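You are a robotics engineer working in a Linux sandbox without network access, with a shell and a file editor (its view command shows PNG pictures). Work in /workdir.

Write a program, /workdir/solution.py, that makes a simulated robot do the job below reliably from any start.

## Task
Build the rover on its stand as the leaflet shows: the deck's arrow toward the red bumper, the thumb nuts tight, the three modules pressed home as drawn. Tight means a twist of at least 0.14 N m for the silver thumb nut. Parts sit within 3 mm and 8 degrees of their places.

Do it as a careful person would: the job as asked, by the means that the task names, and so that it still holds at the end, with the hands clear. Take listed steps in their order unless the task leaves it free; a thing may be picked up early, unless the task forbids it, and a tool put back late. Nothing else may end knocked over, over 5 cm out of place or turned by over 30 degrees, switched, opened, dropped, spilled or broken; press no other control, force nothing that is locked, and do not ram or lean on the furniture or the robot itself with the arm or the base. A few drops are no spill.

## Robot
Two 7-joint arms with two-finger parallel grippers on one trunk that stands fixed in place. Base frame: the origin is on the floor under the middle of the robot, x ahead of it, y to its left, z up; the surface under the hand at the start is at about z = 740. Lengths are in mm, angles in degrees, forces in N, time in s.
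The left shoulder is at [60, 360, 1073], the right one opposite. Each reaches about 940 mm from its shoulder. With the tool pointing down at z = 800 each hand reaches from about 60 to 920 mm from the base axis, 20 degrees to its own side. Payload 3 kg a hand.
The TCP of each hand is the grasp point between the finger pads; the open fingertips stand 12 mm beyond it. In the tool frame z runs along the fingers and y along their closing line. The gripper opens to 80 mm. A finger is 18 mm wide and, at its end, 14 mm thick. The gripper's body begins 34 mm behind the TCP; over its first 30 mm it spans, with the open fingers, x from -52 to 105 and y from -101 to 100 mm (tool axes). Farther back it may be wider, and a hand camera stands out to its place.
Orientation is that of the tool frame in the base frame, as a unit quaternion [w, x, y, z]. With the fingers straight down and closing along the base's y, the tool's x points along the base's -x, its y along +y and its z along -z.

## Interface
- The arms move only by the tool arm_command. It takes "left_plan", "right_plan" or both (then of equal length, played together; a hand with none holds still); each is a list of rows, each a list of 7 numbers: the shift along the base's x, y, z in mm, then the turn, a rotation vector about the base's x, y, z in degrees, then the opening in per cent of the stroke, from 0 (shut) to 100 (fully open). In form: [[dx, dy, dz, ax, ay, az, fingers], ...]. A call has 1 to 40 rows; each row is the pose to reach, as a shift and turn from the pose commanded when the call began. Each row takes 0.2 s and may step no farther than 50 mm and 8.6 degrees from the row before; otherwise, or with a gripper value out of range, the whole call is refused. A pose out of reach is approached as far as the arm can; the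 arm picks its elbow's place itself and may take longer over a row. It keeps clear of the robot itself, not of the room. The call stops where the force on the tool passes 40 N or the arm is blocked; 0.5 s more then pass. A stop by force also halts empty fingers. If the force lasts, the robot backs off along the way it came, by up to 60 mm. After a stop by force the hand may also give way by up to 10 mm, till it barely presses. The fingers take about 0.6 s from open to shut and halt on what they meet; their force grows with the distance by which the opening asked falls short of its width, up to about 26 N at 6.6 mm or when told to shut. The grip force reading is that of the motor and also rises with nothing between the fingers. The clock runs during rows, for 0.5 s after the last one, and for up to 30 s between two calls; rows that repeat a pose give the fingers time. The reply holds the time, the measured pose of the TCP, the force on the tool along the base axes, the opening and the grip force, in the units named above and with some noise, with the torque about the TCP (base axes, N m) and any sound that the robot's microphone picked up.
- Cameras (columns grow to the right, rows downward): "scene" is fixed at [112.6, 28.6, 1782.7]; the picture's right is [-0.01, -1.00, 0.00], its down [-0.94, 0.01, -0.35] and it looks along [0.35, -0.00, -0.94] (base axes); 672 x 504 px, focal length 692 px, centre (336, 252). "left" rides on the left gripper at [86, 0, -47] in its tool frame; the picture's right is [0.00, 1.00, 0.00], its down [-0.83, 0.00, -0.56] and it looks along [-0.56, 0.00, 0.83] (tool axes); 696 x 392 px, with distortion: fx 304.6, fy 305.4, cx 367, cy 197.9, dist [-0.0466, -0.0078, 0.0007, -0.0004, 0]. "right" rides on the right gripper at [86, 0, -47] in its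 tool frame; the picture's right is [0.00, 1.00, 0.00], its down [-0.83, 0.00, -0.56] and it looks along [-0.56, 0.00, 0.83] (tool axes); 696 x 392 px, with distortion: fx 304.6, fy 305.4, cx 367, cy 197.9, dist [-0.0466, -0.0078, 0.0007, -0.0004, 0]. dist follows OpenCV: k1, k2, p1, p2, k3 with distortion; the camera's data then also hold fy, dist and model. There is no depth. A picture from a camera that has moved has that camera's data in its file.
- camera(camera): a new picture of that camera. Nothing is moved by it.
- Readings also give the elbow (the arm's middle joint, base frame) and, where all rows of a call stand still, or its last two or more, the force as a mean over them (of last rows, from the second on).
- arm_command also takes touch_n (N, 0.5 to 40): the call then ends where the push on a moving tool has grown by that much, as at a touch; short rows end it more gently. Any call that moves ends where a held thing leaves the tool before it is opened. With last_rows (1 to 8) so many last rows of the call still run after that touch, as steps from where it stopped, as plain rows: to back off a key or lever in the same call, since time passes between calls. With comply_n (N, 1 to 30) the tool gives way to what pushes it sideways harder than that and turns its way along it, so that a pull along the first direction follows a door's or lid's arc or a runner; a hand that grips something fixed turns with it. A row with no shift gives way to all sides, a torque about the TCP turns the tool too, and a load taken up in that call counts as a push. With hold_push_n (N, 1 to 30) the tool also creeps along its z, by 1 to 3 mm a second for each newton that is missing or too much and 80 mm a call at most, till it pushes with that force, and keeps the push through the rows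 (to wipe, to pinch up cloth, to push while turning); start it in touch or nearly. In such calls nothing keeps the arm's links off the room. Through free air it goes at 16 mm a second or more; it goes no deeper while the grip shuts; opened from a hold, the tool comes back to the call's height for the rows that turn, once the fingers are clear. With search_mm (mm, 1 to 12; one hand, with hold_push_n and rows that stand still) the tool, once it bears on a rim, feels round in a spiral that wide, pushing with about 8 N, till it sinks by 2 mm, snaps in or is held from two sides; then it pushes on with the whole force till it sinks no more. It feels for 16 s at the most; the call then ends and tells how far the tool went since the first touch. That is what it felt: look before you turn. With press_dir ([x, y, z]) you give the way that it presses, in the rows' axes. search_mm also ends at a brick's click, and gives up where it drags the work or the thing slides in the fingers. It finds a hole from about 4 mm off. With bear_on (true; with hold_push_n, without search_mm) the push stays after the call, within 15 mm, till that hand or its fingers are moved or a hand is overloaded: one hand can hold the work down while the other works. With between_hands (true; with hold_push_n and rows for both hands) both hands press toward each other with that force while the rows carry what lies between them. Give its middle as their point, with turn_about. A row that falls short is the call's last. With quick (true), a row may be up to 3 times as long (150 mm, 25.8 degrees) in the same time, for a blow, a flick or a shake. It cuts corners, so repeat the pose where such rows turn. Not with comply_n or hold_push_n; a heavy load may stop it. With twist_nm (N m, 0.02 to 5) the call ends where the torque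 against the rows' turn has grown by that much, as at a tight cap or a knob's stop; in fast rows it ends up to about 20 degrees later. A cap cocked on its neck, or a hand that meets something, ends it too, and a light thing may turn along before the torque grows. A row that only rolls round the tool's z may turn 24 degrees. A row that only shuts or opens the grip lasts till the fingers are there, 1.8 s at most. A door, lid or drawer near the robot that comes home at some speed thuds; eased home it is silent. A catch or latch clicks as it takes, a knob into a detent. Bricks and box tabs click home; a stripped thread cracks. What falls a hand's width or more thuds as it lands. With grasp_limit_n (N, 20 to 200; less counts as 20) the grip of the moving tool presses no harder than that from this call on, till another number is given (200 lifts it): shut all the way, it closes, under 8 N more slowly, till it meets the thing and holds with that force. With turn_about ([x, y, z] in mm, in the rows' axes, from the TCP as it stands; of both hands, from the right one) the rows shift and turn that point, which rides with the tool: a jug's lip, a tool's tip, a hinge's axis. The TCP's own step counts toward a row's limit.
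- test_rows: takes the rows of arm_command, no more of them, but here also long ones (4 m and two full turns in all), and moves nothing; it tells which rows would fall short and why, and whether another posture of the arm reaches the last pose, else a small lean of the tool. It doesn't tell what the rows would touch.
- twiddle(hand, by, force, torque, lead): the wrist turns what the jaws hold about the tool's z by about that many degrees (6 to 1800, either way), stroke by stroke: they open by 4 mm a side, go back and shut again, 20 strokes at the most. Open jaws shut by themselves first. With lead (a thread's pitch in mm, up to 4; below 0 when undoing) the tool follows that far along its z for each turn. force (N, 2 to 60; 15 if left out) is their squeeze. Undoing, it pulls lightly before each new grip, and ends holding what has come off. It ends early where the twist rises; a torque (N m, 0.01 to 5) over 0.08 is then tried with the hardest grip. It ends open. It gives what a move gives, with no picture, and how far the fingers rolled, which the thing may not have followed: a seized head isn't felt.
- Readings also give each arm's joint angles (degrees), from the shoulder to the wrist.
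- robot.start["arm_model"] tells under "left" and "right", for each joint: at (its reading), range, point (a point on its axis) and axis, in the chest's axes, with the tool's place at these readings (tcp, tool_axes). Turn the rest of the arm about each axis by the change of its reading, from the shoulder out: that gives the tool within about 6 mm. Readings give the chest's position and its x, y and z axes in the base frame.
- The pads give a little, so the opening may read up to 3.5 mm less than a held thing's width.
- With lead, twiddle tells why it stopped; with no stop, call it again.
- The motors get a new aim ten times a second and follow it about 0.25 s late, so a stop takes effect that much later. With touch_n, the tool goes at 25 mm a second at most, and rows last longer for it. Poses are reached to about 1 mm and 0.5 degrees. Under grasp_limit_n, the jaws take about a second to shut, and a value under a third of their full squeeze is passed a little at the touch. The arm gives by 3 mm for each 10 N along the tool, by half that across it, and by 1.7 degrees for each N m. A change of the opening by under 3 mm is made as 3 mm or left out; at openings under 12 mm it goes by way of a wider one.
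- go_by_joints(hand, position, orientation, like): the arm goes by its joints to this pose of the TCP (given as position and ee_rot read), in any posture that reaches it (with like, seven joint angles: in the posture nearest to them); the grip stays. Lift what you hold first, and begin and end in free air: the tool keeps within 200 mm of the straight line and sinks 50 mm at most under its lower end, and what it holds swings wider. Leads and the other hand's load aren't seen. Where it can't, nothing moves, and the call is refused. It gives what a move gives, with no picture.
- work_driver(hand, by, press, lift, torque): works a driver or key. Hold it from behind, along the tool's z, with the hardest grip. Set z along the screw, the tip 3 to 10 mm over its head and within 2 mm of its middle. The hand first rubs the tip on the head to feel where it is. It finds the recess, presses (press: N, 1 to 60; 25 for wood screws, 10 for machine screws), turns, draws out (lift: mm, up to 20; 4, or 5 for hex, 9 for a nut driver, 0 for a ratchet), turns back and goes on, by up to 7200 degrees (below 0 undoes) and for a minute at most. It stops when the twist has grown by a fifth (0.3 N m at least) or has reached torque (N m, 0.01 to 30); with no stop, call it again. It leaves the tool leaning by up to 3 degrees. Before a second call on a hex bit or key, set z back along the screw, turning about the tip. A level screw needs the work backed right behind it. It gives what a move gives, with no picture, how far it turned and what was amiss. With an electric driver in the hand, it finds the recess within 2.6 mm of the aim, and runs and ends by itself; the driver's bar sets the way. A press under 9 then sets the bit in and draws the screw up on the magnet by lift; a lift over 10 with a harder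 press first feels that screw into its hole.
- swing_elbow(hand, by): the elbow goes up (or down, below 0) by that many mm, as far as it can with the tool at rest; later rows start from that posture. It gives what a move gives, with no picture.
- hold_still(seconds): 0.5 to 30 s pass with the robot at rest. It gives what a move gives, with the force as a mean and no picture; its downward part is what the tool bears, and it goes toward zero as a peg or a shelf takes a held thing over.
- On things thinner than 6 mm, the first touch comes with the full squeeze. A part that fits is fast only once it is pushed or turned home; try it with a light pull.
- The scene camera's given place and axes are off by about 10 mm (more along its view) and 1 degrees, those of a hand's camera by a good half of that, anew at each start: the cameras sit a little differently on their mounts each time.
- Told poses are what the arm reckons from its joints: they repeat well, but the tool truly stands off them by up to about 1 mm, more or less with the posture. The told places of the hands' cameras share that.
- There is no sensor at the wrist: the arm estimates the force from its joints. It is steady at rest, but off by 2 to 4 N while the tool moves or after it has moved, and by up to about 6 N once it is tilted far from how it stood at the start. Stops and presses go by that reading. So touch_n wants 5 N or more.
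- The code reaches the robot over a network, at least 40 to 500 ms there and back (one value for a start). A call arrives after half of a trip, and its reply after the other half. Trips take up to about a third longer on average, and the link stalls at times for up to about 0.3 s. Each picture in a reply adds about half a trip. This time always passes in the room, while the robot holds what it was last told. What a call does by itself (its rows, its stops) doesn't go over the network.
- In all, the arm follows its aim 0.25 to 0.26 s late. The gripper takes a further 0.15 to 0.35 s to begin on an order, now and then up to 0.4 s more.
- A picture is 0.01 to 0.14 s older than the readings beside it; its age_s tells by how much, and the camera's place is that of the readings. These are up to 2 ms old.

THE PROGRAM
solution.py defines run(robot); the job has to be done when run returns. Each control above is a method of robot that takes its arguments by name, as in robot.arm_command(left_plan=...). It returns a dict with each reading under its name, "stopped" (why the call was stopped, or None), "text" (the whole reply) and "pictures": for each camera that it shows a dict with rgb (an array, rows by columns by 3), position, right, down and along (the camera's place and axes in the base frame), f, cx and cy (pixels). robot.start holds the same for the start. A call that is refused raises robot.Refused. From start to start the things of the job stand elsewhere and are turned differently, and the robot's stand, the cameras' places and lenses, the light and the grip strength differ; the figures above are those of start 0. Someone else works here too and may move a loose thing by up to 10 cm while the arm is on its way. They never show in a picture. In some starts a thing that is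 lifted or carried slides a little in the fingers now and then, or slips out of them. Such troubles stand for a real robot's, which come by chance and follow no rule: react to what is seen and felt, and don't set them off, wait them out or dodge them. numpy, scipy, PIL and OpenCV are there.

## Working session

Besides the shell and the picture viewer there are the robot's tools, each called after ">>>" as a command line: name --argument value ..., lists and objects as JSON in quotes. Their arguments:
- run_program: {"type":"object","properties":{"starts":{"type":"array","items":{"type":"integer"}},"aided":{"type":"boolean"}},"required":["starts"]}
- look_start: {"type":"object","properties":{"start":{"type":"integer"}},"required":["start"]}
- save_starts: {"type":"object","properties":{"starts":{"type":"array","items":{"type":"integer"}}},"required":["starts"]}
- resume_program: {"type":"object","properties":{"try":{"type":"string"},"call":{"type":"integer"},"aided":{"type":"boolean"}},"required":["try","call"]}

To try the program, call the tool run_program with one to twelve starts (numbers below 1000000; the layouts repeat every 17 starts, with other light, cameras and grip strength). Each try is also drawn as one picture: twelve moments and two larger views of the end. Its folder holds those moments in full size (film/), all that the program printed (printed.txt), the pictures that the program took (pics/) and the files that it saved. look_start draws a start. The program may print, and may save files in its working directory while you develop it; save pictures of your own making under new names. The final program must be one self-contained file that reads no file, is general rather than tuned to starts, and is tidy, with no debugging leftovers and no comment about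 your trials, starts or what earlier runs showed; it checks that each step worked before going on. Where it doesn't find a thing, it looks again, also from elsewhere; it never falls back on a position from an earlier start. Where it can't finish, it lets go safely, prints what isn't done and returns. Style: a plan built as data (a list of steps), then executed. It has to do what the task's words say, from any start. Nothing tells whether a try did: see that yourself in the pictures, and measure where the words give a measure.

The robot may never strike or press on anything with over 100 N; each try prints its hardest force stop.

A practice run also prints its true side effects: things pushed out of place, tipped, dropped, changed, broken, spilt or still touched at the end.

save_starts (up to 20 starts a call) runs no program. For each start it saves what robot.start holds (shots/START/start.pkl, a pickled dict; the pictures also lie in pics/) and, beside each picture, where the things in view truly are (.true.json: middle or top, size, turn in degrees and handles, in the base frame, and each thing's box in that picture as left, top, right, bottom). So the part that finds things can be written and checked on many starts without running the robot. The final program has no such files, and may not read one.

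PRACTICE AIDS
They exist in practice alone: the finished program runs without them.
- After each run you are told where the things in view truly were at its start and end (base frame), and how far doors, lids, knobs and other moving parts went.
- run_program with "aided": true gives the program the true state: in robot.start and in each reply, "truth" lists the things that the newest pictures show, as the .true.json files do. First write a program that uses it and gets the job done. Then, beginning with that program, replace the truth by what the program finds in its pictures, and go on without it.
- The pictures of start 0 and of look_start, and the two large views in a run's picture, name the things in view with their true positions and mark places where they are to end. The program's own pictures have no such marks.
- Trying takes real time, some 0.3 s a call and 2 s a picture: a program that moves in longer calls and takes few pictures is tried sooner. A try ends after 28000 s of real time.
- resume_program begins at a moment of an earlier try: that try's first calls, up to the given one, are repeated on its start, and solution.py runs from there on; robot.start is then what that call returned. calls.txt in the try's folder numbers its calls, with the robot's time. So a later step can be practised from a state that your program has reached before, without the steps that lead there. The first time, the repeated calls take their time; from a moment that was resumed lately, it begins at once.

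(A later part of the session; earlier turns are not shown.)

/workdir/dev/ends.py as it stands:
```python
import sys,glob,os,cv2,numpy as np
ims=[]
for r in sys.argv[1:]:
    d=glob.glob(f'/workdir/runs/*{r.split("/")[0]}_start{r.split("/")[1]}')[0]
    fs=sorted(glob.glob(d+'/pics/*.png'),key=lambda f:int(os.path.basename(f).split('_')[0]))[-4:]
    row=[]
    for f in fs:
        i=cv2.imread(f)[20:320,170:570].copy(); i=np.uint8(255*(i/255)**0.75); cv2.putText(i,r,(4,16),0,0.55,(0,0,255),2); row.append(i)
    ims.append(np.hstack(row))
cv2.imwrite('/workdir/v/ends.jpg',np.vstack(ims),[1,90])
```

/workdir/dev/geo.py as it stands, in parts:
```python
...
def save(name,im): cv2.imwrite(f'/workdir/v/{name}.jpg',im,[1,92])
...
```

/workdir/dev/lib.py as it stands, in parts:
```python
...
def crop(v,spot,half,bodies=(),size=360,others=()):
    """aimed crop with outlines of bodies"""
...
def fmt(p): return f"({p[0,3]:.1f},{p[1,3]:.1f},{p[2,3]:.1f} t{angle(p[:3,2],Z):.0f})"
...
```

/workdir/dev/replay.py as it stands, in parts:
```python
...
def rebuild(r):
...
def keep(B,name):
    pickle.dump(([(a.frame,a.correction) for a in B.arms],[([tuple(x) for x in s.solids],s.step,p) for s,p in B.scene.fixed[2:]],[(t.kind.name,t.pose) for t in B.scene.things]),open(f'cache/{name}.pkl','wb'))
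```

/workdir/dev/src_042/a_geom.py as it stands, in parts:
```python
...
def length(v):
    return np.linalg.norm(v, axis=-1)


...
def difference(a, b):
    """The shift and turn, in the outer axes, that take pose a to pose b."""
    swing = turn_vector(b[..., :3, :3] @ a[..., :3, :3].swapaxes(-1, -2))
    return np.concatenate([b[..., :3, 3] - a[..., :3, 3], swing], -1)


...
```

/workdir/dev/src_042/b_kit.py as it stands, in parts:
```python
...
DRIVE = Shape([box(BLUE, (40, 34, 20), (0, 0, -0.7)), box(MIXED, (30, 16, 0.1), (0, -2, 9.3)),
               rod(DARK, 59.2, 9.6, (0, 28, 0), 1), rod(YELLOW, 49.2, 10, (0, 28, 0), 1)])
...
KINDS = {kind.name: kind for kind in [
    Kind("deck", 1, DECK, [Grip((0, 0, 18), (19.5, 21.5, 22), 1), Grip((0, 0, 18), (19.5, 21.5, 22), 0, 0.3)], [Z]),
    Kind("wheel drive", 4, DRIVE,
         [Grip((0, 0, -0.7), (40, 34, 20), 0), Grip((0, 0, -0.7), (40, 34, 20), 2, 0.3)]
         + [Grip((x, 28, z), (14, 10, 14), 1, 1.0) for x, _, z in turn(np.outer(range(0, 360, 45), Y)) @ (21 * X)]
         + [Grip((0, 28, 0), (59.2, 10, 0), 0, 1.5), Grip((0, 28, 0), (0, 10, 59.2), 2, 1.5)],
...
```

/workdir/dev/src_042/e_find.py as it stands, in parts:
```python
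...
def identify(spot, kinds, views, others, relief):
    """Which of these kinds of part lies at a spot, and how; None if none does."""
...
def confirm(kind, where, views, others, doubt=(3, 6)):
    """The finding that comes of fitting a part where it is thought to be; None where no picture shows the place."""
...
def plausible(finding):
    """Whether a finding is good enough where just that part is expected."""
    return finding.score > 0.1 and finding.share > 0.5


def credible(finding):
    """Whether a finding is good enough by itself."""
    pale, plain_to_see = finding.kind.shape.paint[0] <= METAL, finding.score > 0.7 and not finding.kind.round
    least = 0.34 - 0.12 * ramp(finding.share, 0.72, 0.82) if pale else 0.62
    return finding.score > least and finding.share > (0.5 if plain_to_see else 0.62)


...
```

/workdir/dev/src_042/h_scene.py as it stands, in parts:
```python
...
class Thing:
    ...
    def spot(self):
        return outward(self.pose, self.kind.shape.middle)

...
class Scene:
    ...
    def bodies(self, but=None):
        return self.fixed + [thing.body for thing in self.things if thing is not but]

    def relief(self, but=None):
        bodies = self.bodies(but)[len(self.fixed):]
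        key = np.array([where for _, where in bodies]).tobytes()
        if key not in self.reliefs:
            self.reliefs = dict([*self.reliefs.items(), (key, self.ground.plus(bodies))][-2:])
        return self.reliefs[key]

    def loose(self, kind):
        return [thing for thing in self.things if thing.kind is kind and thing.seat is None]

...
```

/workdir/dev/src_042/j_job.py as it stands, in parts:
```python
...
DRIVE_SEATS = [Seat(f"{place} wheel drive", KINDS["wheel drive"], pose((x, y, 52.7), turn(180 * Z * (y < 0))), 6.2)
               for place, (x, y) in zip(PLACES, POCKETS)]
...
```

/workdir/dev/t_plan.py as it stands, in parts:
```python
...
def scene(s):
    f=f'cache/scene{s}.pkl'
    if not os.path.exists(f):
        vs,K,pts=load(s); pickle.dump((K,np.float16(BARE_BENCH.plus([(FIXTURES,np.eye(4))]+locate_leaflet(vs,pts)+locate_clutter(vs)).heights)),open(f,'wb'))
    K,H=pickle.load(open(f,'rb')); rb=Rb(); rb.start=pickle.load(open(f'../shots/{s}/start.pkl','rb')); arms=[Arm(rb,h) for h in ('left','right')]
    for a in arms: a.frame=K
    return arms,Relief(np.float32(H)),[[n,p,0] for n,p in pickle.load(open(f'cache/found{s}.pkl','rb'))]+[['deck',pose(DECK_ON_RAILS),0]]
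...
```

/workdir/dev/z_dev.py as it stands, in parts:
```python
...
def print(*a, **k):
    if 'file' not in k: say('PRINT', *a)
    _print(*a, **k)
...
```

View /workdir/v/ends.jpg

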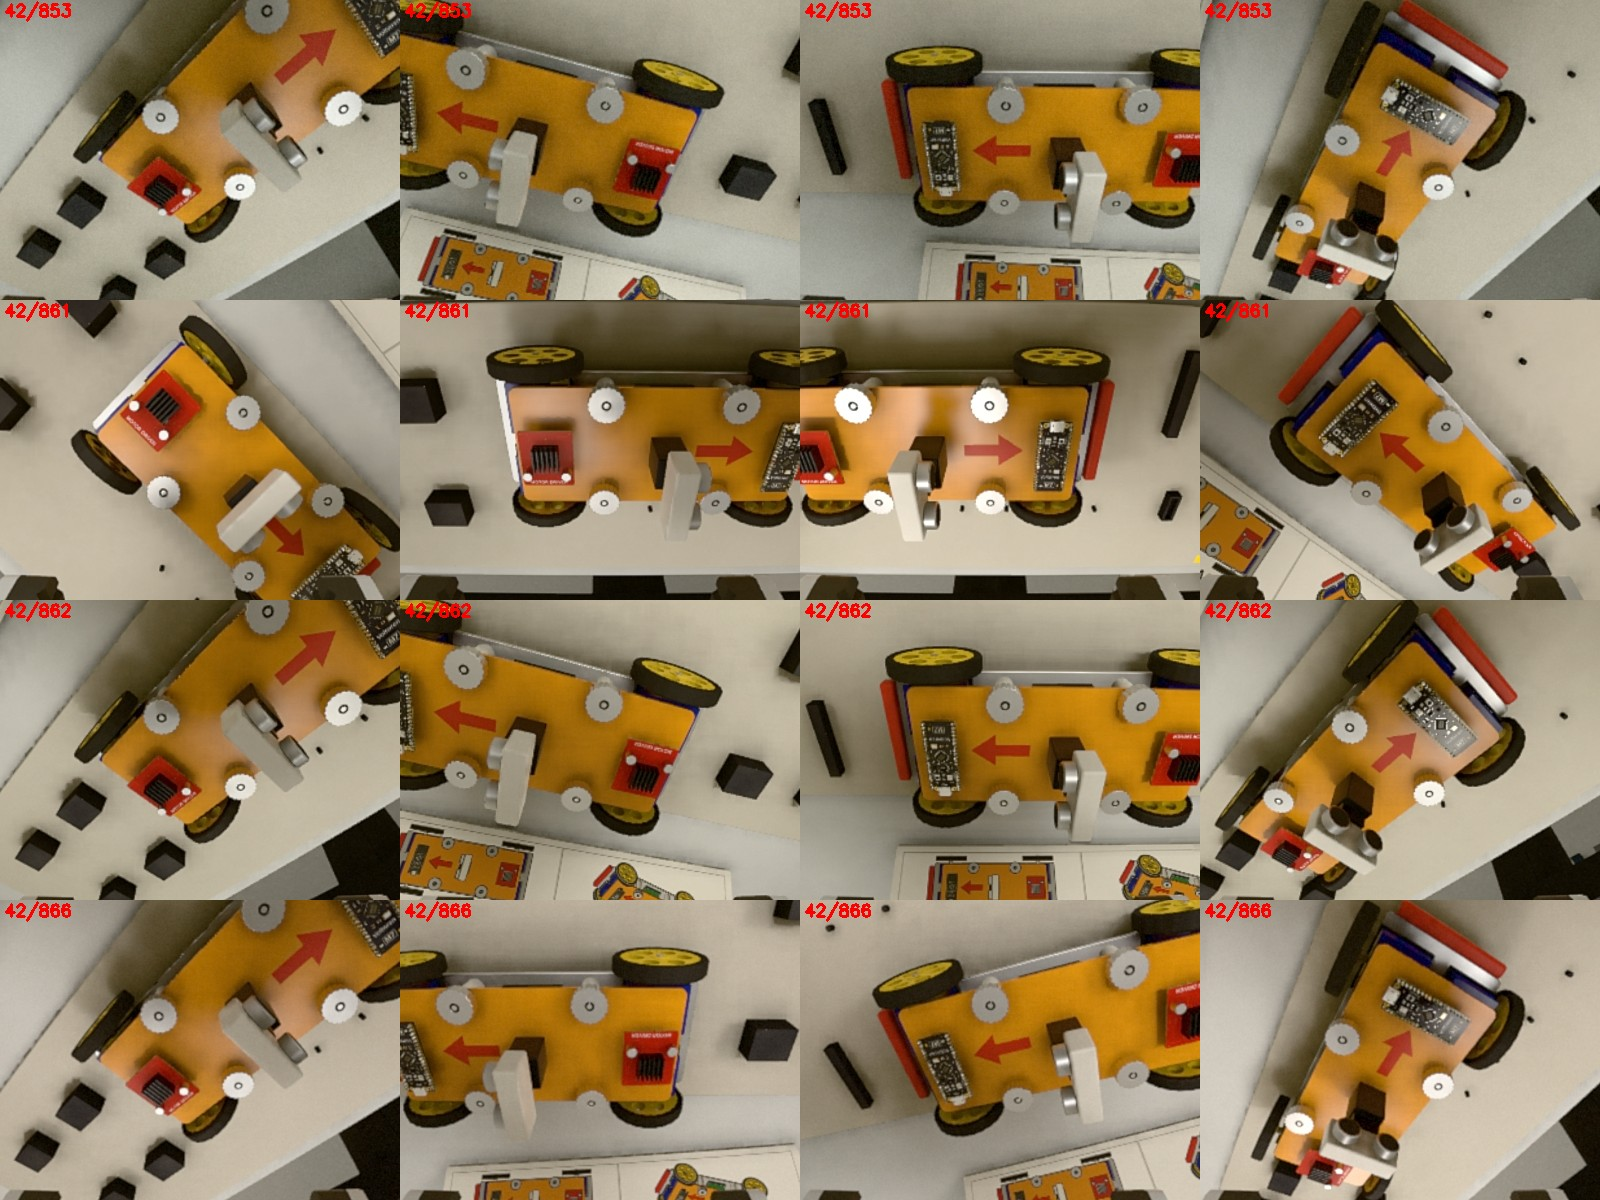

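```bash
cd /workdir/dev; cat > sheet2.py <<'EOF'
import sys,glob,os,cv2,numpy as np
r,t0,t1=sys.argv[1],float(sys.argv[2]),float(sys.argv[3]); step=int(sys.argv[4]) if len(sys.argv)>4 else 1
d=glob.glob(f'/workdir/runs/*{r.split("/")[0]}_start{r.split("/")[1]}')[0]
C=[(int(l.split()[0]),float(l.split()[1])) for l in open(d+'/calls.txt') if l.split()[3]=='camera']
fs=sorted((int(os.path.basename(f).split('_')[0]),f) for f in glob.glob(d+'/pics/*.png'))
fs=[(n,f,*c) for (n,f),c in zip([x for x in fs if x[0]],C) if t0<=c[1]<=t1][::step][:24]
ims=[]
for n,f,c,t in fs:
    i=cv2.resize(cv2.imread(f),(400,225),interpolation=cv2.INTER_AREA); i=np.uint8(255*(i/255)**0.8); cv2.putText(i,f'p{n} c{c} {t:.0f}s {os.path.basename(f).split("_")[1][0]}',(4,16),0,0.55,(0,0,255),2); ims.append(i)
while len(ims)%4: ims.append(0*ims[0])
cv2.imwrite('/workdir/v/sheet.jpg',np.vstack([np.hstack(ims[k:k+4]) for k in range(0,len(ims),4)]),[1,88]); print([x[0] for x in fs])
EOF
cat > calls.py <<'EOF'
import sys,glob
r=sys.argv[1]; d=glob.glob(f'/workdir/runs/*{r.split("/")[0]}_start{r.split("/")[1]}')[0]
t=0; out=[]
for n,s,_,name in (l.split() for l in open(d+'/calls.txt')):
    s=float(s)
    if int(sys.argv[2])<=int(n)<=int(sys.argv[3]): out.append((f"[{n}@{s:.0f}]" if name=='camera' else name[0]+(f"{s-t:.1f}" if len(sys.argv)>4 or s-t>6 else '')))
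    t=s
print(' '.join(out))
EOF
python calls.py 42/860 80 640
```

```text
[80@92] g25.1 h [83@118] a a g a h [89@126] a a a a a a g a h [99@142] a a a a a a a a a a a a h [113@157] g g h [117@165] a g a h [122@172] a a a a a a a g a h [133@190] a a a a a a a a a a a a h [147@203] a g g h [152@214] a g a h [157@220] a a a a a a g a h [167@233] a a a a a a a a a h [178@245] g19.2 a h [182@267] a g a h [187@273] h a g h [192@281] g h [195@286] g h [198@290] g h [201@293] g h [204@298] g h [207@303] g h [210@306] g h [213@312] g18.6 a h [217@333] a a g a h [223@342] h a g h [228@350] g h [231@355] g h [234@359] g h [237@362] g h [240@368] g h [243@373] g h [246@376] g h [249@383] g21.4 a h [253@406] a a g a h [259@414] h a g h [264@422] g h [267@427] g h [270@431] g h [273@434] g h [276@440] g h [279@446] g h [282@448] g h [285@455] g19.6 a h [289@477] a a g a h [295@485] h a g h [300@492] g h [303@497] g h [306@501] g h [309@504] g h [312@509] g h [315@514] g h [318@516] g h [321@523] g21.4 a h [325@547] a a g a h [331@555] h a g h [336@562] g h [339@567] g h [342@571] g h [345@574] g h [348@579] g h [351@584] a h [354@586] g h [357@592] g20.1 a h [361@615] a a g a h [367@623] h a g h [372@630] g h [375@636] g h [378@639] g h [381@642] g h [384@648] g h [387@652] g h [390@655] g h [393@662] g21.1 a h [397@685] a a g a h [403@694] h a g h [408@702] g h [411@707] g h [414@711] g h [417@714] g h [420@720] g h [423@725] g h [426@728] g h [429@735] g20.0 a h [433@757] a a g a h [439@765] h a g h [444@772] g h [447@778] g h [450@782] g h [453@785] g h [456@792] g h [459@796] g h [462@799] g h [465@806] g22.6 a h [469@831] a a g a h [475@839] a a a a a h a a g h [486@857] g h [489@860] g h [492@865] g h [495@869] g h [498@874] g h [501@882] a h [504@886] a g h [508@892] a a a a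 a a g a h [518@906] a a a a a a a a a h [529@917] g a h [533@922] a g h [537@927] a a a a a a a a g a h [549@946] a a a a a a a a a a a a a a a a a a a h [570@967] a a a a a a a a a a a a h [584@981] g g h [588@991] a g a h [593@999] a a a a a a g a h [603@1012] a a a a a a a a a a a a a a a a a a h [623@1033] a g a h [628@1040] g h [631@1044] a a a a a a a g a
```

```bash
cd /workdir/dev; python sheet2.py 42/860 260 425
```

```text
[212, 217, 223, 226, 229, 232, 236, 239, 242, 245, 250, 256, 262, 265, 268, 271, 275, 278, 281, 284, 289, 295, 300]
```

View /workdir/v/sheet.jpg

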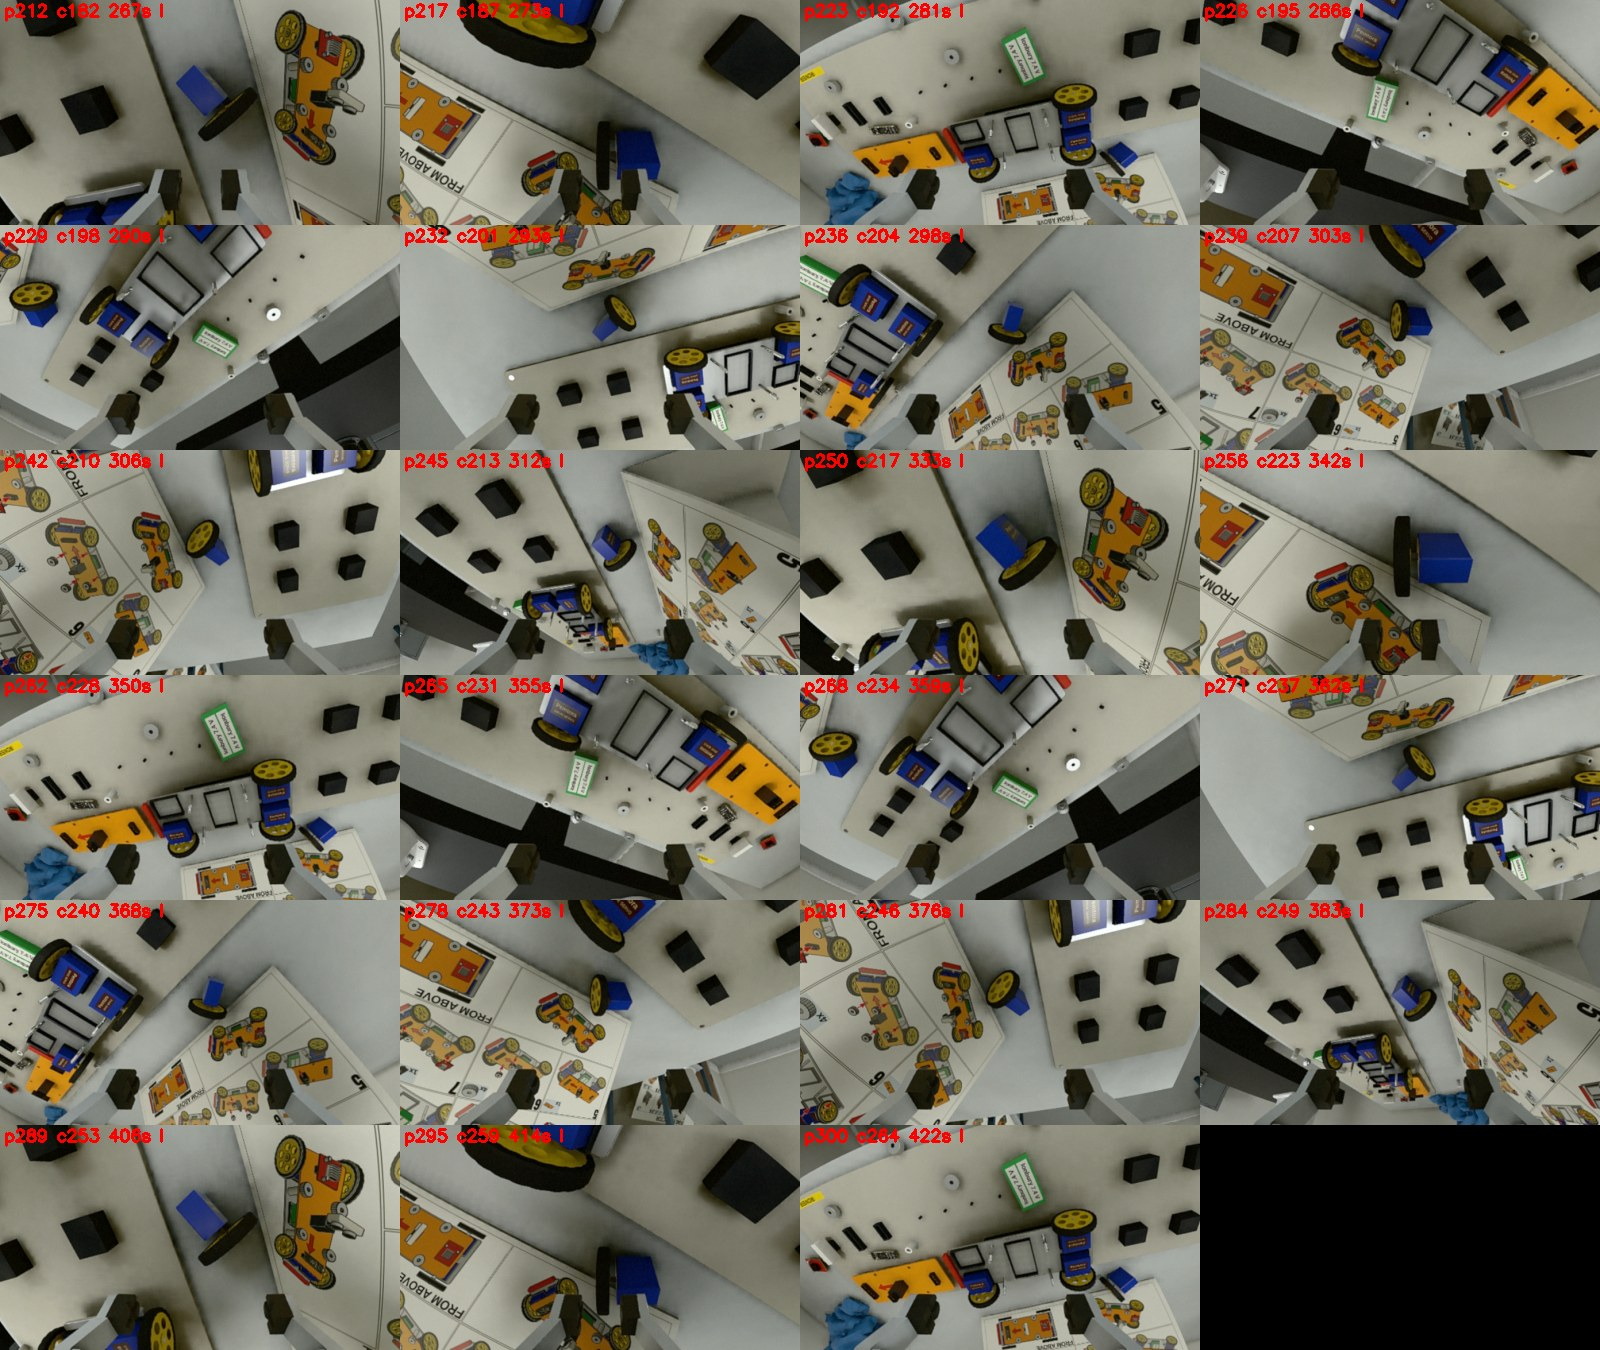

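```bash
cd /workdir/dev; cat > /tmp/t860.py <<'EOF'
from replay import *
B=rebuild('42/860'); keep(B,'k860')
k=KINDS['wheel drive']
ds=B.scene.loose(k); print([fmt(t.pose) for t in ds], fmt(B.scene.fixed[2][1]))
t=min(ds,key=lambda t:length(t.spot[:2]-(-175,110)))
for o,s in zip([d for d in ds if d is not t],DRIVE_SEATS): o.pose,o.seat=s.pose,s
others=B.scene.bodies(t); P=t.pose; ims=[]
def show(tag,f): print(tag,f and (round(f.score,2),round(f.share,2),credible(f),plausible(f),fmt(f.pose),difference(P,f.pose)))
f=confirm(k,P,[B.v(n) for n in (232,236,239,242,245)],others); show('round',f); P=f.pose
for a,b in ((212,217),(250,256),(289,295)):
    vs=[B.v(a,80 if a>212 else 24),B.v(b,24)]
    show('confirm',confirm(k,P,vs,others))
    for v in vs: show('  one',confirm(k,P,[v],others))
    show('identify',identify(t.spot,[k],vs,others,B.scene.relief(t)))
    ims+=[crop(v,t.spot,55,[(DRIVE,P)],others=others) for v in vs]
save('t',ims,3,1.3)
EOF
PYTHONPATH=.:$PYTHONPATH python /tmp/t860.py
```

```text
['(-342.6,95.6,17.9 t38)', '(-168.1,-185.3,25.0 t26)', '(-148.2,7.1,25.0 t26)', '(-180.7,126.0,23.5 t89)'] (-63.7,259.0,138.6 t60)
round (np.float64(1.23), np.float64(0.86), np.True_, np.True_, '(-180.6,125.9,23.5 t90)', array([ 0.09, -0.1 , -0.01, -0.64, -0.63, -0.15]))
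confirm (np.float64(0.95), np.float64(0.45), np.False_, np.False_, '(-181.3,126.5,23.8 t90)', array([-0.64,  0.54,  0.27,  0.32,  0.13, -0.9 ]))
  one (np.float64(0.86), np.float64(0.62), np.True_, np.True_, '(-180.6,126.5,23.9 t91)', array([ 0.02,  0.6 ,  0.35, -0.92,  0.52, -0.42]))
  one (np.float64(1.01), np.float64(0.59), np.True_, np.True_, '(-181.7,126.7,23.4 t90)', array([-1.07,  0.82, -0.13, -0.1 ,  0.35, -0.13]))
identify None
confirm (np.float64(0.93), np.float64(0.46), np.False_, np.False_, '(-181.2,126.4,24.1 t91)', array([-0.59,  0.53,  0.58, -0.68, -1.67, -1.23]))
  one (np.float64(0.95), np.float64(0.73), np.True_, np.True_, '(-180.4,126.8,23.8 t91)', array([ 0.29,  0.84,  0.23, -0.69, -0.89, -0.13]))
  one (np.float64(0.92), np.float64(0.69), np.True_, np.True_, '(-181.4,125.9,23.6 t89)', array([-0.74, -0.04,  0.05,  0.68,  0.24, -0.16]))
identify None
confirm (np.float64(0.94), np.float64(0.4), np.False_, np.False_, '(-181.3,126.4,23.5 t90)', array([-0.69,  0.51, -0.01, -0.04, -0.38, -0.56]))
  one (np.float64(0.85), np.float64(0.63), np.True_, np.True_, '(-180.9,126.7,23.7 t90)', array([-0.22,  0.79,  0.15, -0.57,  0.76, -0.25]))
  one (np.float64(1.01), np.float64(0.55), np.True_, np.True_, '(-181.6,126.6,23.3 t91)', array([-0.91,  0.72, -0.24, -0.57, -0.55, -0.46]))
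identify None
```

View /workdir/v/t.jpg

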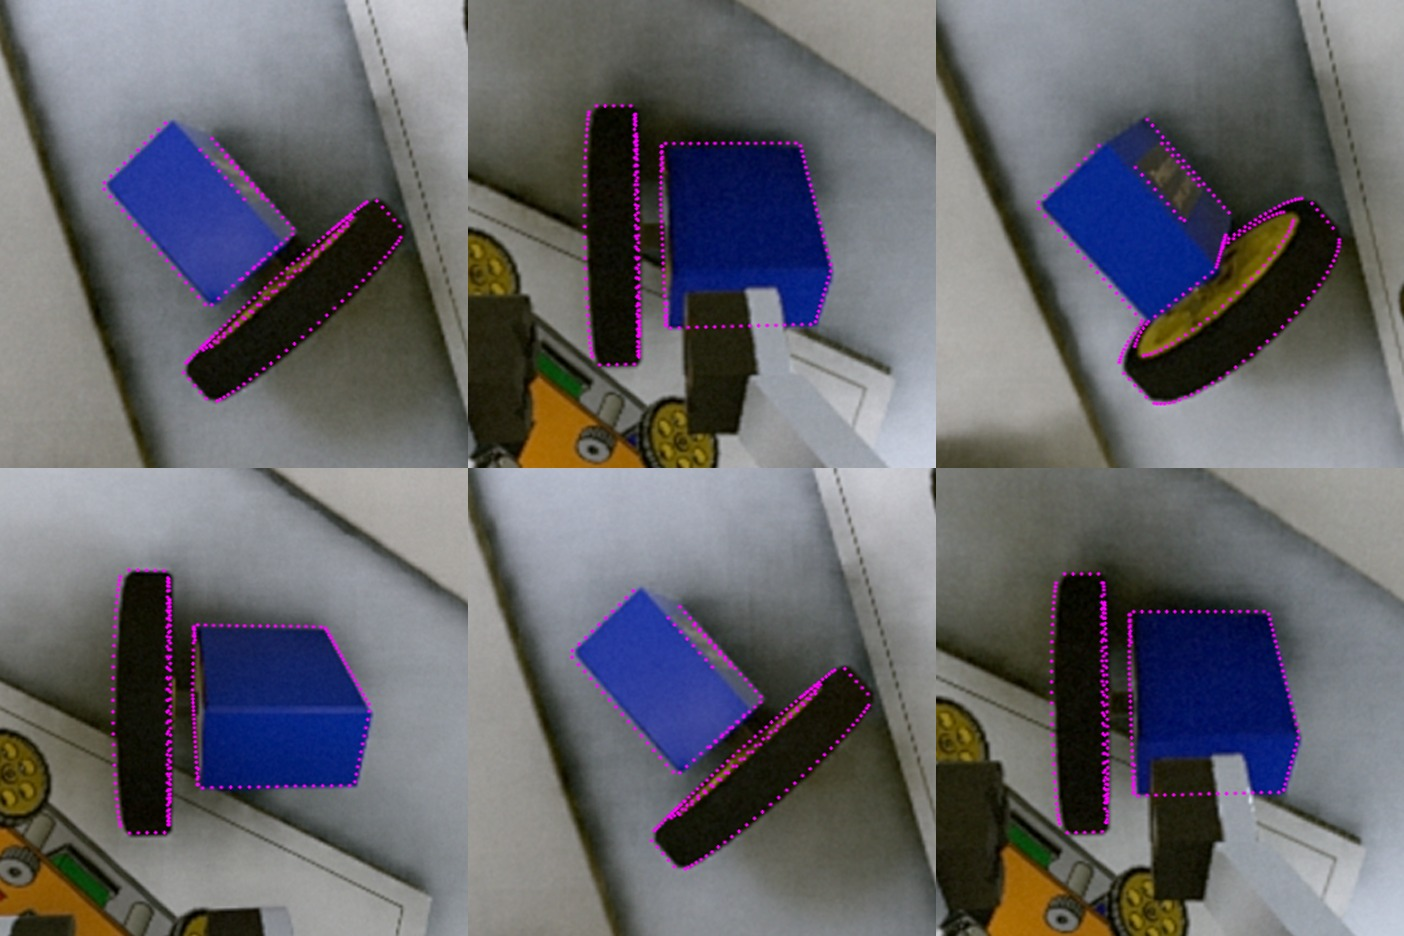

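```bash
cd /workdir/dev; python calls.py 42/861 850 1170 t; echo; python sheet2.py 42/861 1290 1520
```

```text
a1.3 a3.2 a1.2 a3.1 a1.0 a1.2 a3.1 a1.2 a3.1 a1.0 a1.5 a3.2 a1.4 a3.2 a1.0 a1.3 a3.3 a1.8 a3.1 a1.0 a1.1 a3.2 a1.2 a3.1 a1.0 a1.3 a3.2 a1.1 a3.3 a1.0 a1.4 a3.1 a1.2 a3.1 a1.0 a1.3 a3.2 a1.4 a3.2 a1.0 a1.3 a3.2 a1.4 a3.1 a1.0 a1.3 a1.0 a1.3 a1.0 a1.3 a1.0 a1.8 a1.0 a1.1 a1.0 a1.5 a1.0 a1.2 a0.9 a1.2 a0.9 a1.2 a0.9 a1.2 a1.8 g4.1 h1.0 [917@1302] a1.2 g2.2 h1.0 [921@1306] a1.9 a1.6 a1.3 a1.5 a0.9 a1.7 g4.2 a1.2 h1.1 [931@1322] a1.6 a0.8 a0.8 a0.7 a0.8 a0.7 a0.8 a0.8 a0.7 a0.8 a0.7 a0.8 a0.7 a0.8 a0.7 a0.8 a0.8 a0.7 a1.4 a1.3 a1.8 g1.9 h1.1 [955@1344] a1.2 a1.1 g3.3 a1.7 h1.1 [961@1352] a2.0 a1.6 a1.8 a1.4 a1.0 a1.9 g1.2 h2.0 a1.6 g1.6 h1.0 [973@1369] g4.0 h1.3 [976@1375] g6.6 h1.1 [979@1382] g1.8 h1.1 [982@1385] g4.2 h1.1 [985@1391] g3.3 h1.0 [988@1395] a1.0 h1.1 [991@1397] g4.1 h1.0 [994@1402] g4.3 h1.1 [997@1408] a1.4 a1.3 g3.4 a2.0 h1.1 [1003@1417] a2.0 a1.5 a1.9 a1.3 a1.8 h2.1 a1.5 a1.3 g2.2 h1.1 [1014@1434] g2.4 h1.0 [1017@1437] g3.7 h1.1 [1020@1442] g1.6 h1.0 [1023@1445] g4.0 h1.1 [1026@1450] g2.3 h1.0 [1029@1454] g9.8 h1.0 [1032@1464] a1.4 a1.2 g2.0 a1.7 h1.1 [1038@1472] a2.2 a1.6 a1.5 a1.1 a1.8 h2.0 a1.4 a1.5 g1.7 h1.1 [1049@1488] g4.2 h1.1 [1052@1493] g6.6 h1.0 [1055@1501] g2.6 h1.0 [1058@1504] g4.7 h1.1 [1061@1510] g3.3 h1.1 [1064@1515] g6.2 h1.1 [1067@1522] a1.7 a1.0 g3.3 a1.4 h1.0 [1073@1530] a1.9 a1.6 a1.9 a1.4 a0.9 a1.9 g1.8 a1.3 h1.1 [1083@1544] a1.5 a0.7 a0.8 a0.7 a0.8 a0.7 a0.8 a0.7 a0.8 a0.8 a0.7 a0.8 a0.7 a0.8 a0.7 a0.8 a0.8 a0.7 a0.8 a1.7 a1.4 a1.7 a4.6 g2.0 a1.6 h1.1 [1110@1574] a1.2 g1.8 a1.1 h1.1 [1115@1579] a2.0 a1.5 a1.9 a1.4 a0.9 a1.9 g4.9 a1.2 h1.0 [1125@1596] a1.4 a0.7 a0.8 a0.7 a0.8 a0.8 a0.7 a0.8 a0.7 a0.8 a0.8 a0.7 a0.8 a0.7 a0.8 a0.7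 a0.8 a0.8 a1.3 a1.2 a1.9 a1.3 a1.1 g2.6 h1.0 [1151@1620] g2.0 h1.1 [1154@1623] g1.4 h1.1 [1157@1626] g4.1 h1.0 [1160@1631] h6.3 g2.4

[978, 982, 993, 1017, 1023, 1035, 1038, 1041, 1044, 1048, 1051, 1054, 1057, 1060, 1066, 1077, 1080, 1083, 1086, 1089, 1092, 1096, 1102, 1113]
```

View /workdir/v/sheet.jpg

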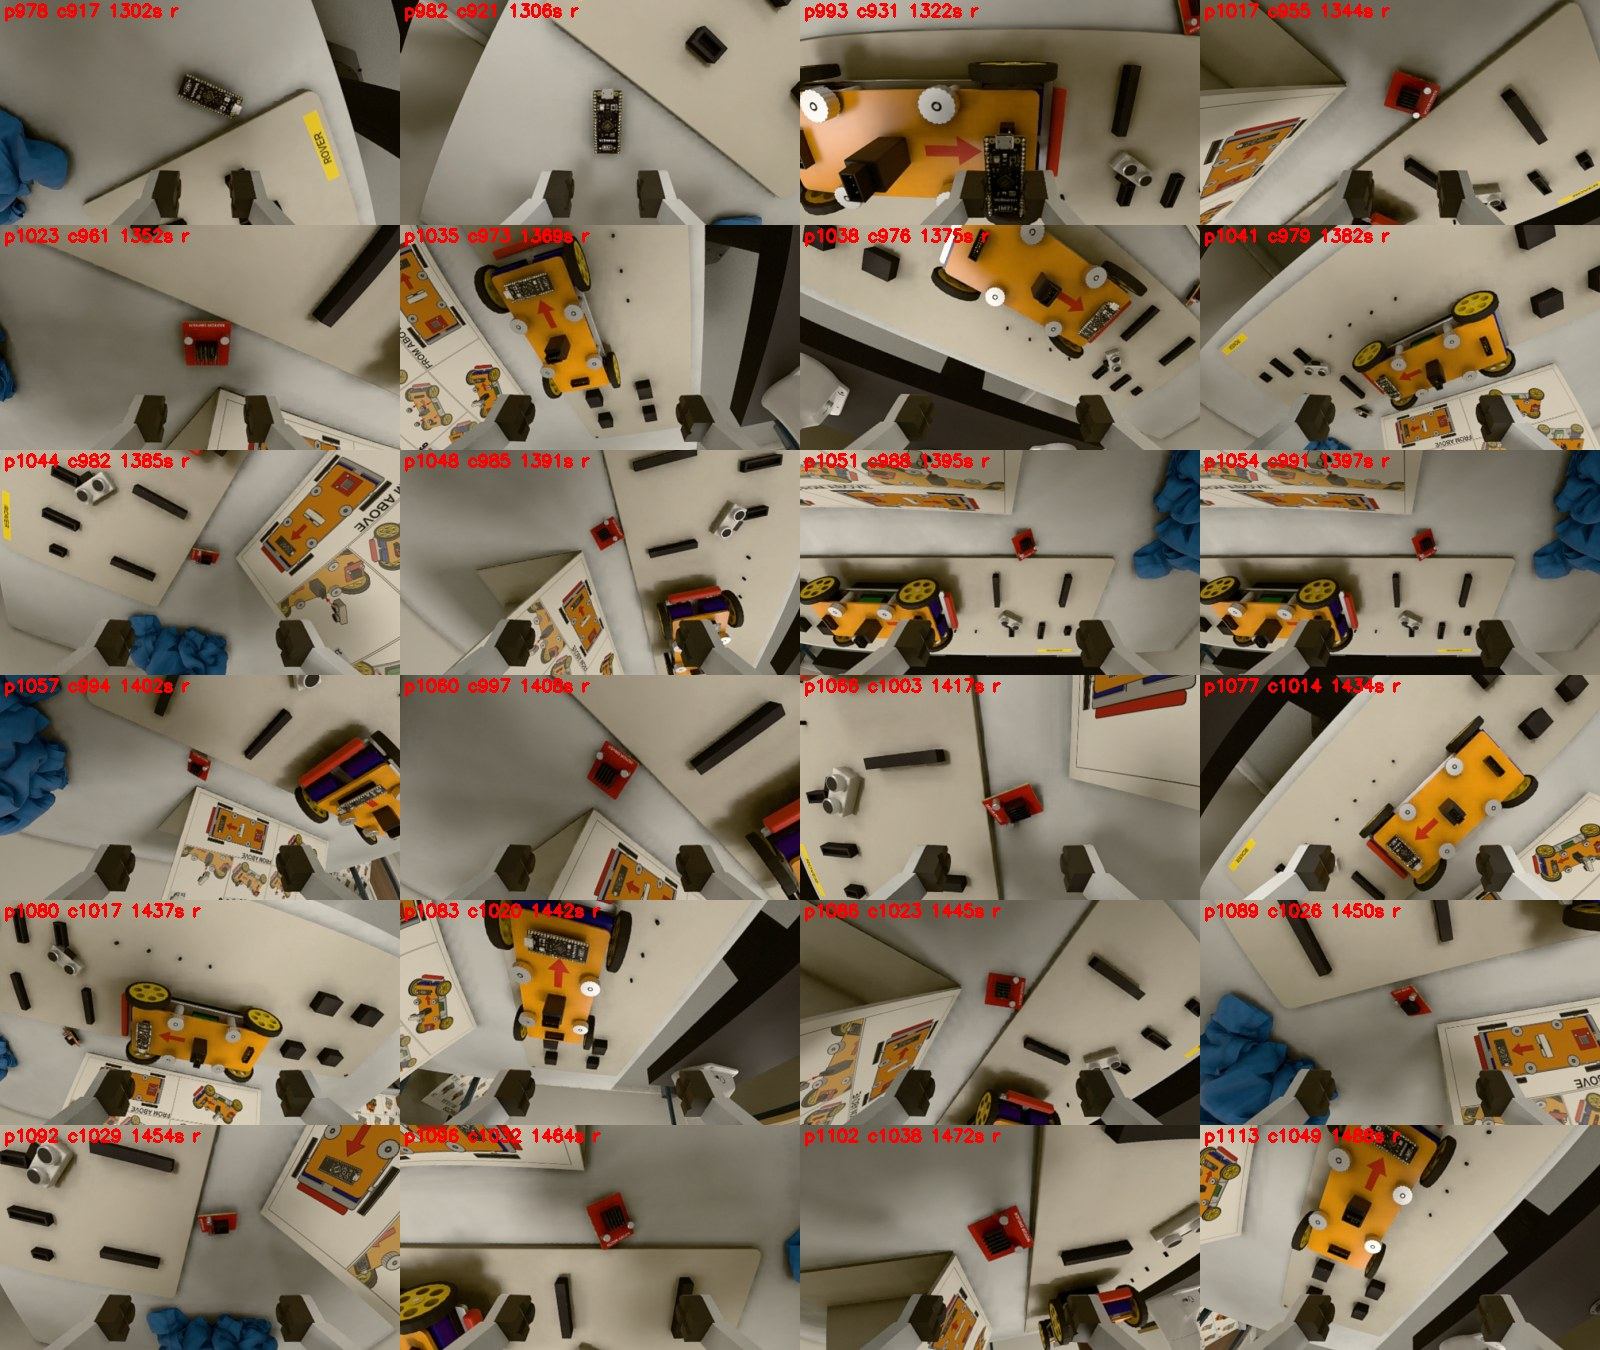

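```bash
cd /workdir/dev; python calls.py 42/866 380 900; echo; python sheet2.py 42/866 1040 1330 2
```

```text
h [381@646] g h [384@654] g h [387@658] g g h [391@665] g h [394@671] g7.1 h [397@680] g h [400@684] g h [403@689] g8.4 h [406@699] a g h [410@706] a a a a a a g a h [420@724] a a a a a a a a a a a a a a a a a a a a a a h [444@755] a g g h [449@767] a g h [453@774] a a a a a a g a h [463@793] a a a a a a a a a a a a a a a a a a a a a a h [487@823] a31.5 g h [491@858] a g a h [496@867] a a a a a a g a a h [507@888] a a a g26.8 g h [514@926] a g a h [519@936] a a a a a h a a g h [530@955] g h [533@958] g h [536@964] g h [539@968] g h [542@973] g h [545@979] g36.3 a h [549@1018] a a g a h [555@1030] a a a a a a a a h a a g h [569@1053] g h [572@1058] g h [575@1063] g h [578@1067] g h [581@1073] g h [584@1078] g36.2 h [587@1116] a g a h [592@1126] a a a a a a a a g a h [604@1145] a a a g23.9 h [610@1178] g h [613@1182] a a a a a a g a h [623@1201] a a a g h [629@1214] g h [632@1219] a a a a a a g a h [642@1237] a a a a a a a a a a a a a a a a a a h [662@1263] a a g h [667@1271] g h [670@1278] g h [673@1282] g h [676@1288] g8.1 g h [680@1301] a g h [684@1308] a a a a a a a g a h [695@1328] a h [698@1331] a a a a a a a a a a a a a h [713@1351] g h [716@1357] a g a h [721@1365] a a a a a a g a h [731@1382] a a a a a a a a a a a a a a a h [748@1404] a g a h [753@1414] g h [756@1420] a a a a a a a g a h [767@1440] a a a a a a a a a a a h [780@1457] a g a a h [786@1470] a a a a a a a a a a a a a a a a a a a a a a a a a a a a a a a a a a a a a a a a a a a a a a a a a a a a a a a a a a a a a a a a a a a a a a a a a a a a a a a a a a a a a a a a a a a a a a a h [883@1651] a g a h [888@1658] a a a a a a a a a a a a

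[623, 629, 635, 642, 659, 669, 685, 698, 724, 730, 737, 753]
```

View /workdir/v/sheet.jpg

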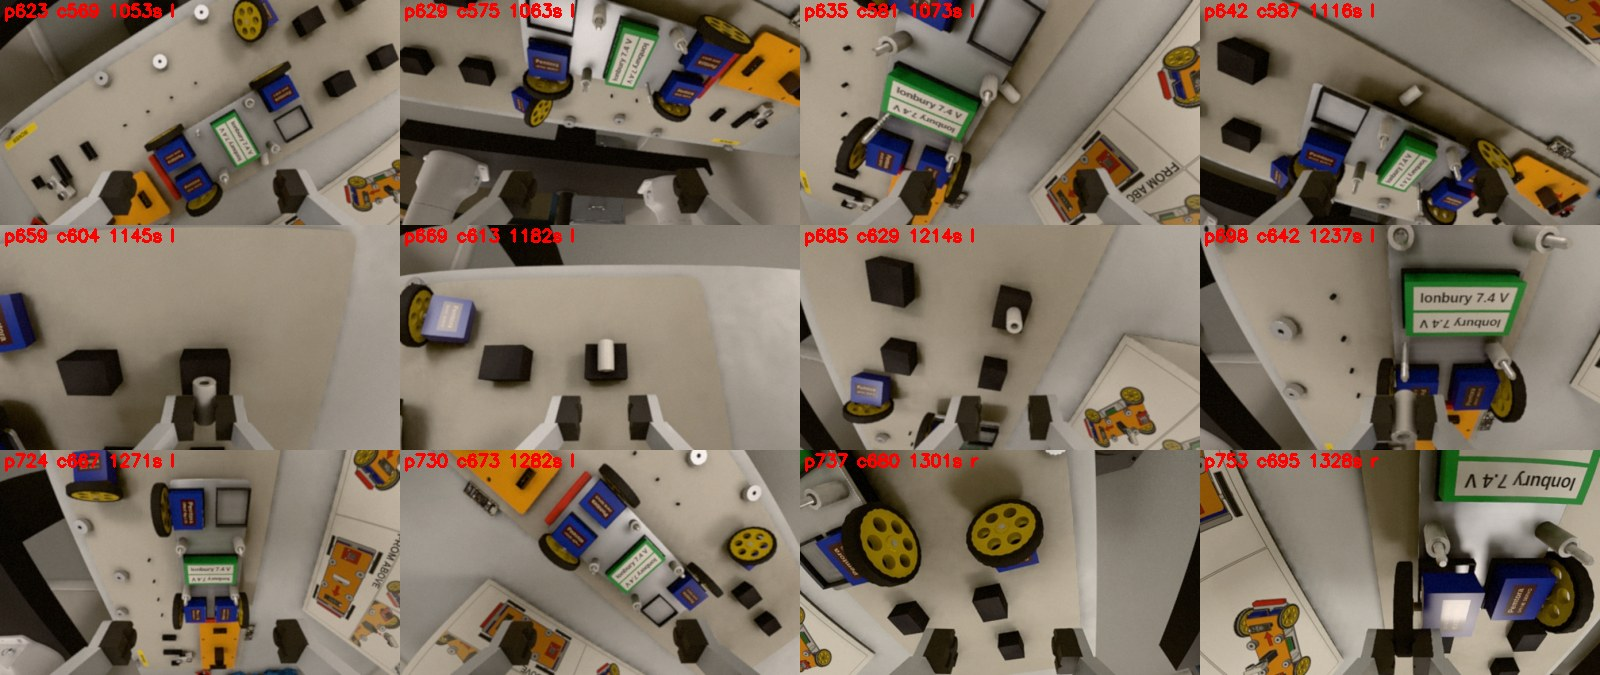

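```bash
cd /workdir/dev; python calls.py 42/858 1120 1300; echo; python sheet2.py 42/858 1800 2012
```

```text
a a a a a a a a a a a a a h [1134@1778] a a a a a a a a a a a a a h [1149@1793] a a a a a a a a a a a a a a a a a h [1168@1812] a h [1171@1815] a a a a a a a a a a a a a a a a a a a a a a a a h [1197@1842] a g h [1201@1848] g h [1204@1854] g h [1207@1858] h a h [1211@1865] g h [1214@1870] g h [1217@1875] g15.0 g h [1221@1896] a g h [1225@1902] a a a a a a g a h [1235@1922] a a a g h [1241@1933] g a h [1245@1939] a a a a a a a a g a h [1257@1959] a a a a a a a a a a a a a a a a a a a a a g h [1281@1986] g h [1284@1991] g h [1287@1995] g h [1290@2000] h7.4 g

[1230, 1233, 1260, 1264, 1267, 1270, 1274, 1277, 1280, 1284, 1288, 1299, 1305, 1309, 1321, 1345, 1348, 1351, 1354]
```

View /workdir/v/sheet.jpg

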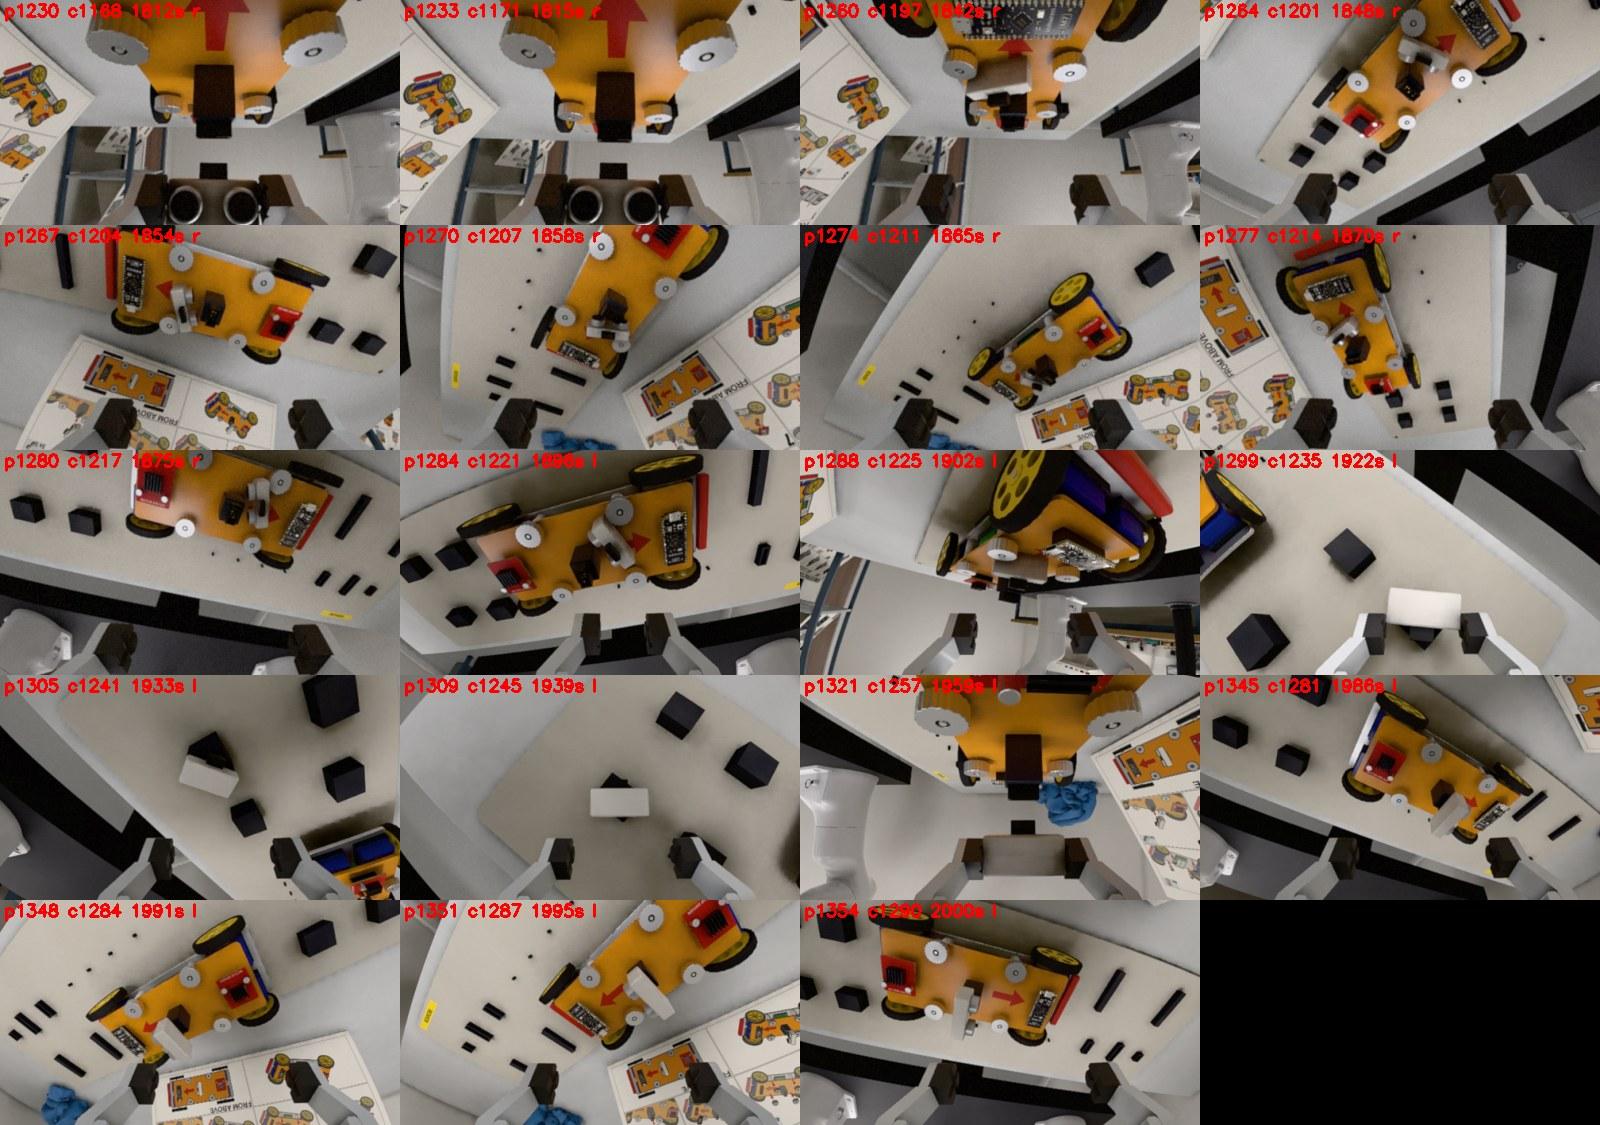

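```bash
cd /workdir/dev; python - <<'EOF'
import glob,re
for d in sorted(glob.glob('/workdir/runs/0[234][289]_start*')):
    if d.split('/')[-1][:3] not in('028','032','039','042'): continue
    s=''.join(l.split()[3][0] for l in open(d+'/calls.txt'))
    m=list(re.finditer('a{50,}',s))
    if not m: continue
    tail=s[m[-1].end():]
    print(d.split('/')[-1],' '.join(('|' if 'g' in x.group(1) else '')+str(len(x.group(2))) for x in re.finditer('(.*?hc)(a{12,})',tail)))
EOF
```

```text
028_start340 |20 |18 |18
028_start341 |24 |24 |20 |18
028_start343 |20 |19 |18
028_start344 |20 |25 |19
028_start345 |16 |24 |24
028_start346 |17 |22 |23
028_start347 |28 |17 |21 |12 27
028_start348 |19 |23 |19
028_start349 |22 |24 |16 16 22
028_start351 |15 15 26 |25 |20
028_start352 |17 |19 |22
028_start353 |15 19 |23 |13 20
032_start510 |21 |22 |19
032_start511 |26 |20 |22
032_start512 |20 |23 |17
032_start513 |18 |19 |24
032_start516 |19 |21 |23
032_start517 |19 |18 |25
032_start520 |21 |25 |23
032_start522 |18 |20 |19
032_start524 |15 |18 |19
032_start525 |22 |17 |22
032_start526 |15 |20 |19
039_start680 |19 |23 |22
039_start681 |27 |17 |18
039_start683 |24 |23 |26
039_start684 |46 |22 |22 |23
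039_start685 |21 |24 |22
039_start688 |22 |19 |19
039_start689 |22 |19 |18
039_start692 |17 |18 |19
039_start693 |20 |21 |19
039_start694 |32 |21 |22 |20
039_start695 |18 |17 |21
042_start850 |19 |20 |19
042_start852 |24 |24 |21
042_start853 |18 |22 |20
042_start854 |24 |24 |19
042_start856 |20 |23 |13 |22
042_start857 |18 |17 16 25 |24
042_start858 |16 17 |18 |13 15 15 13 17 24 |21
042_start860 |22 |24 |21
042_start861 |21 |23 |23
042_start862 |16 |24 |22
042_start864 |13 16 |18 |19
042_start866 |16 |20 |21
```

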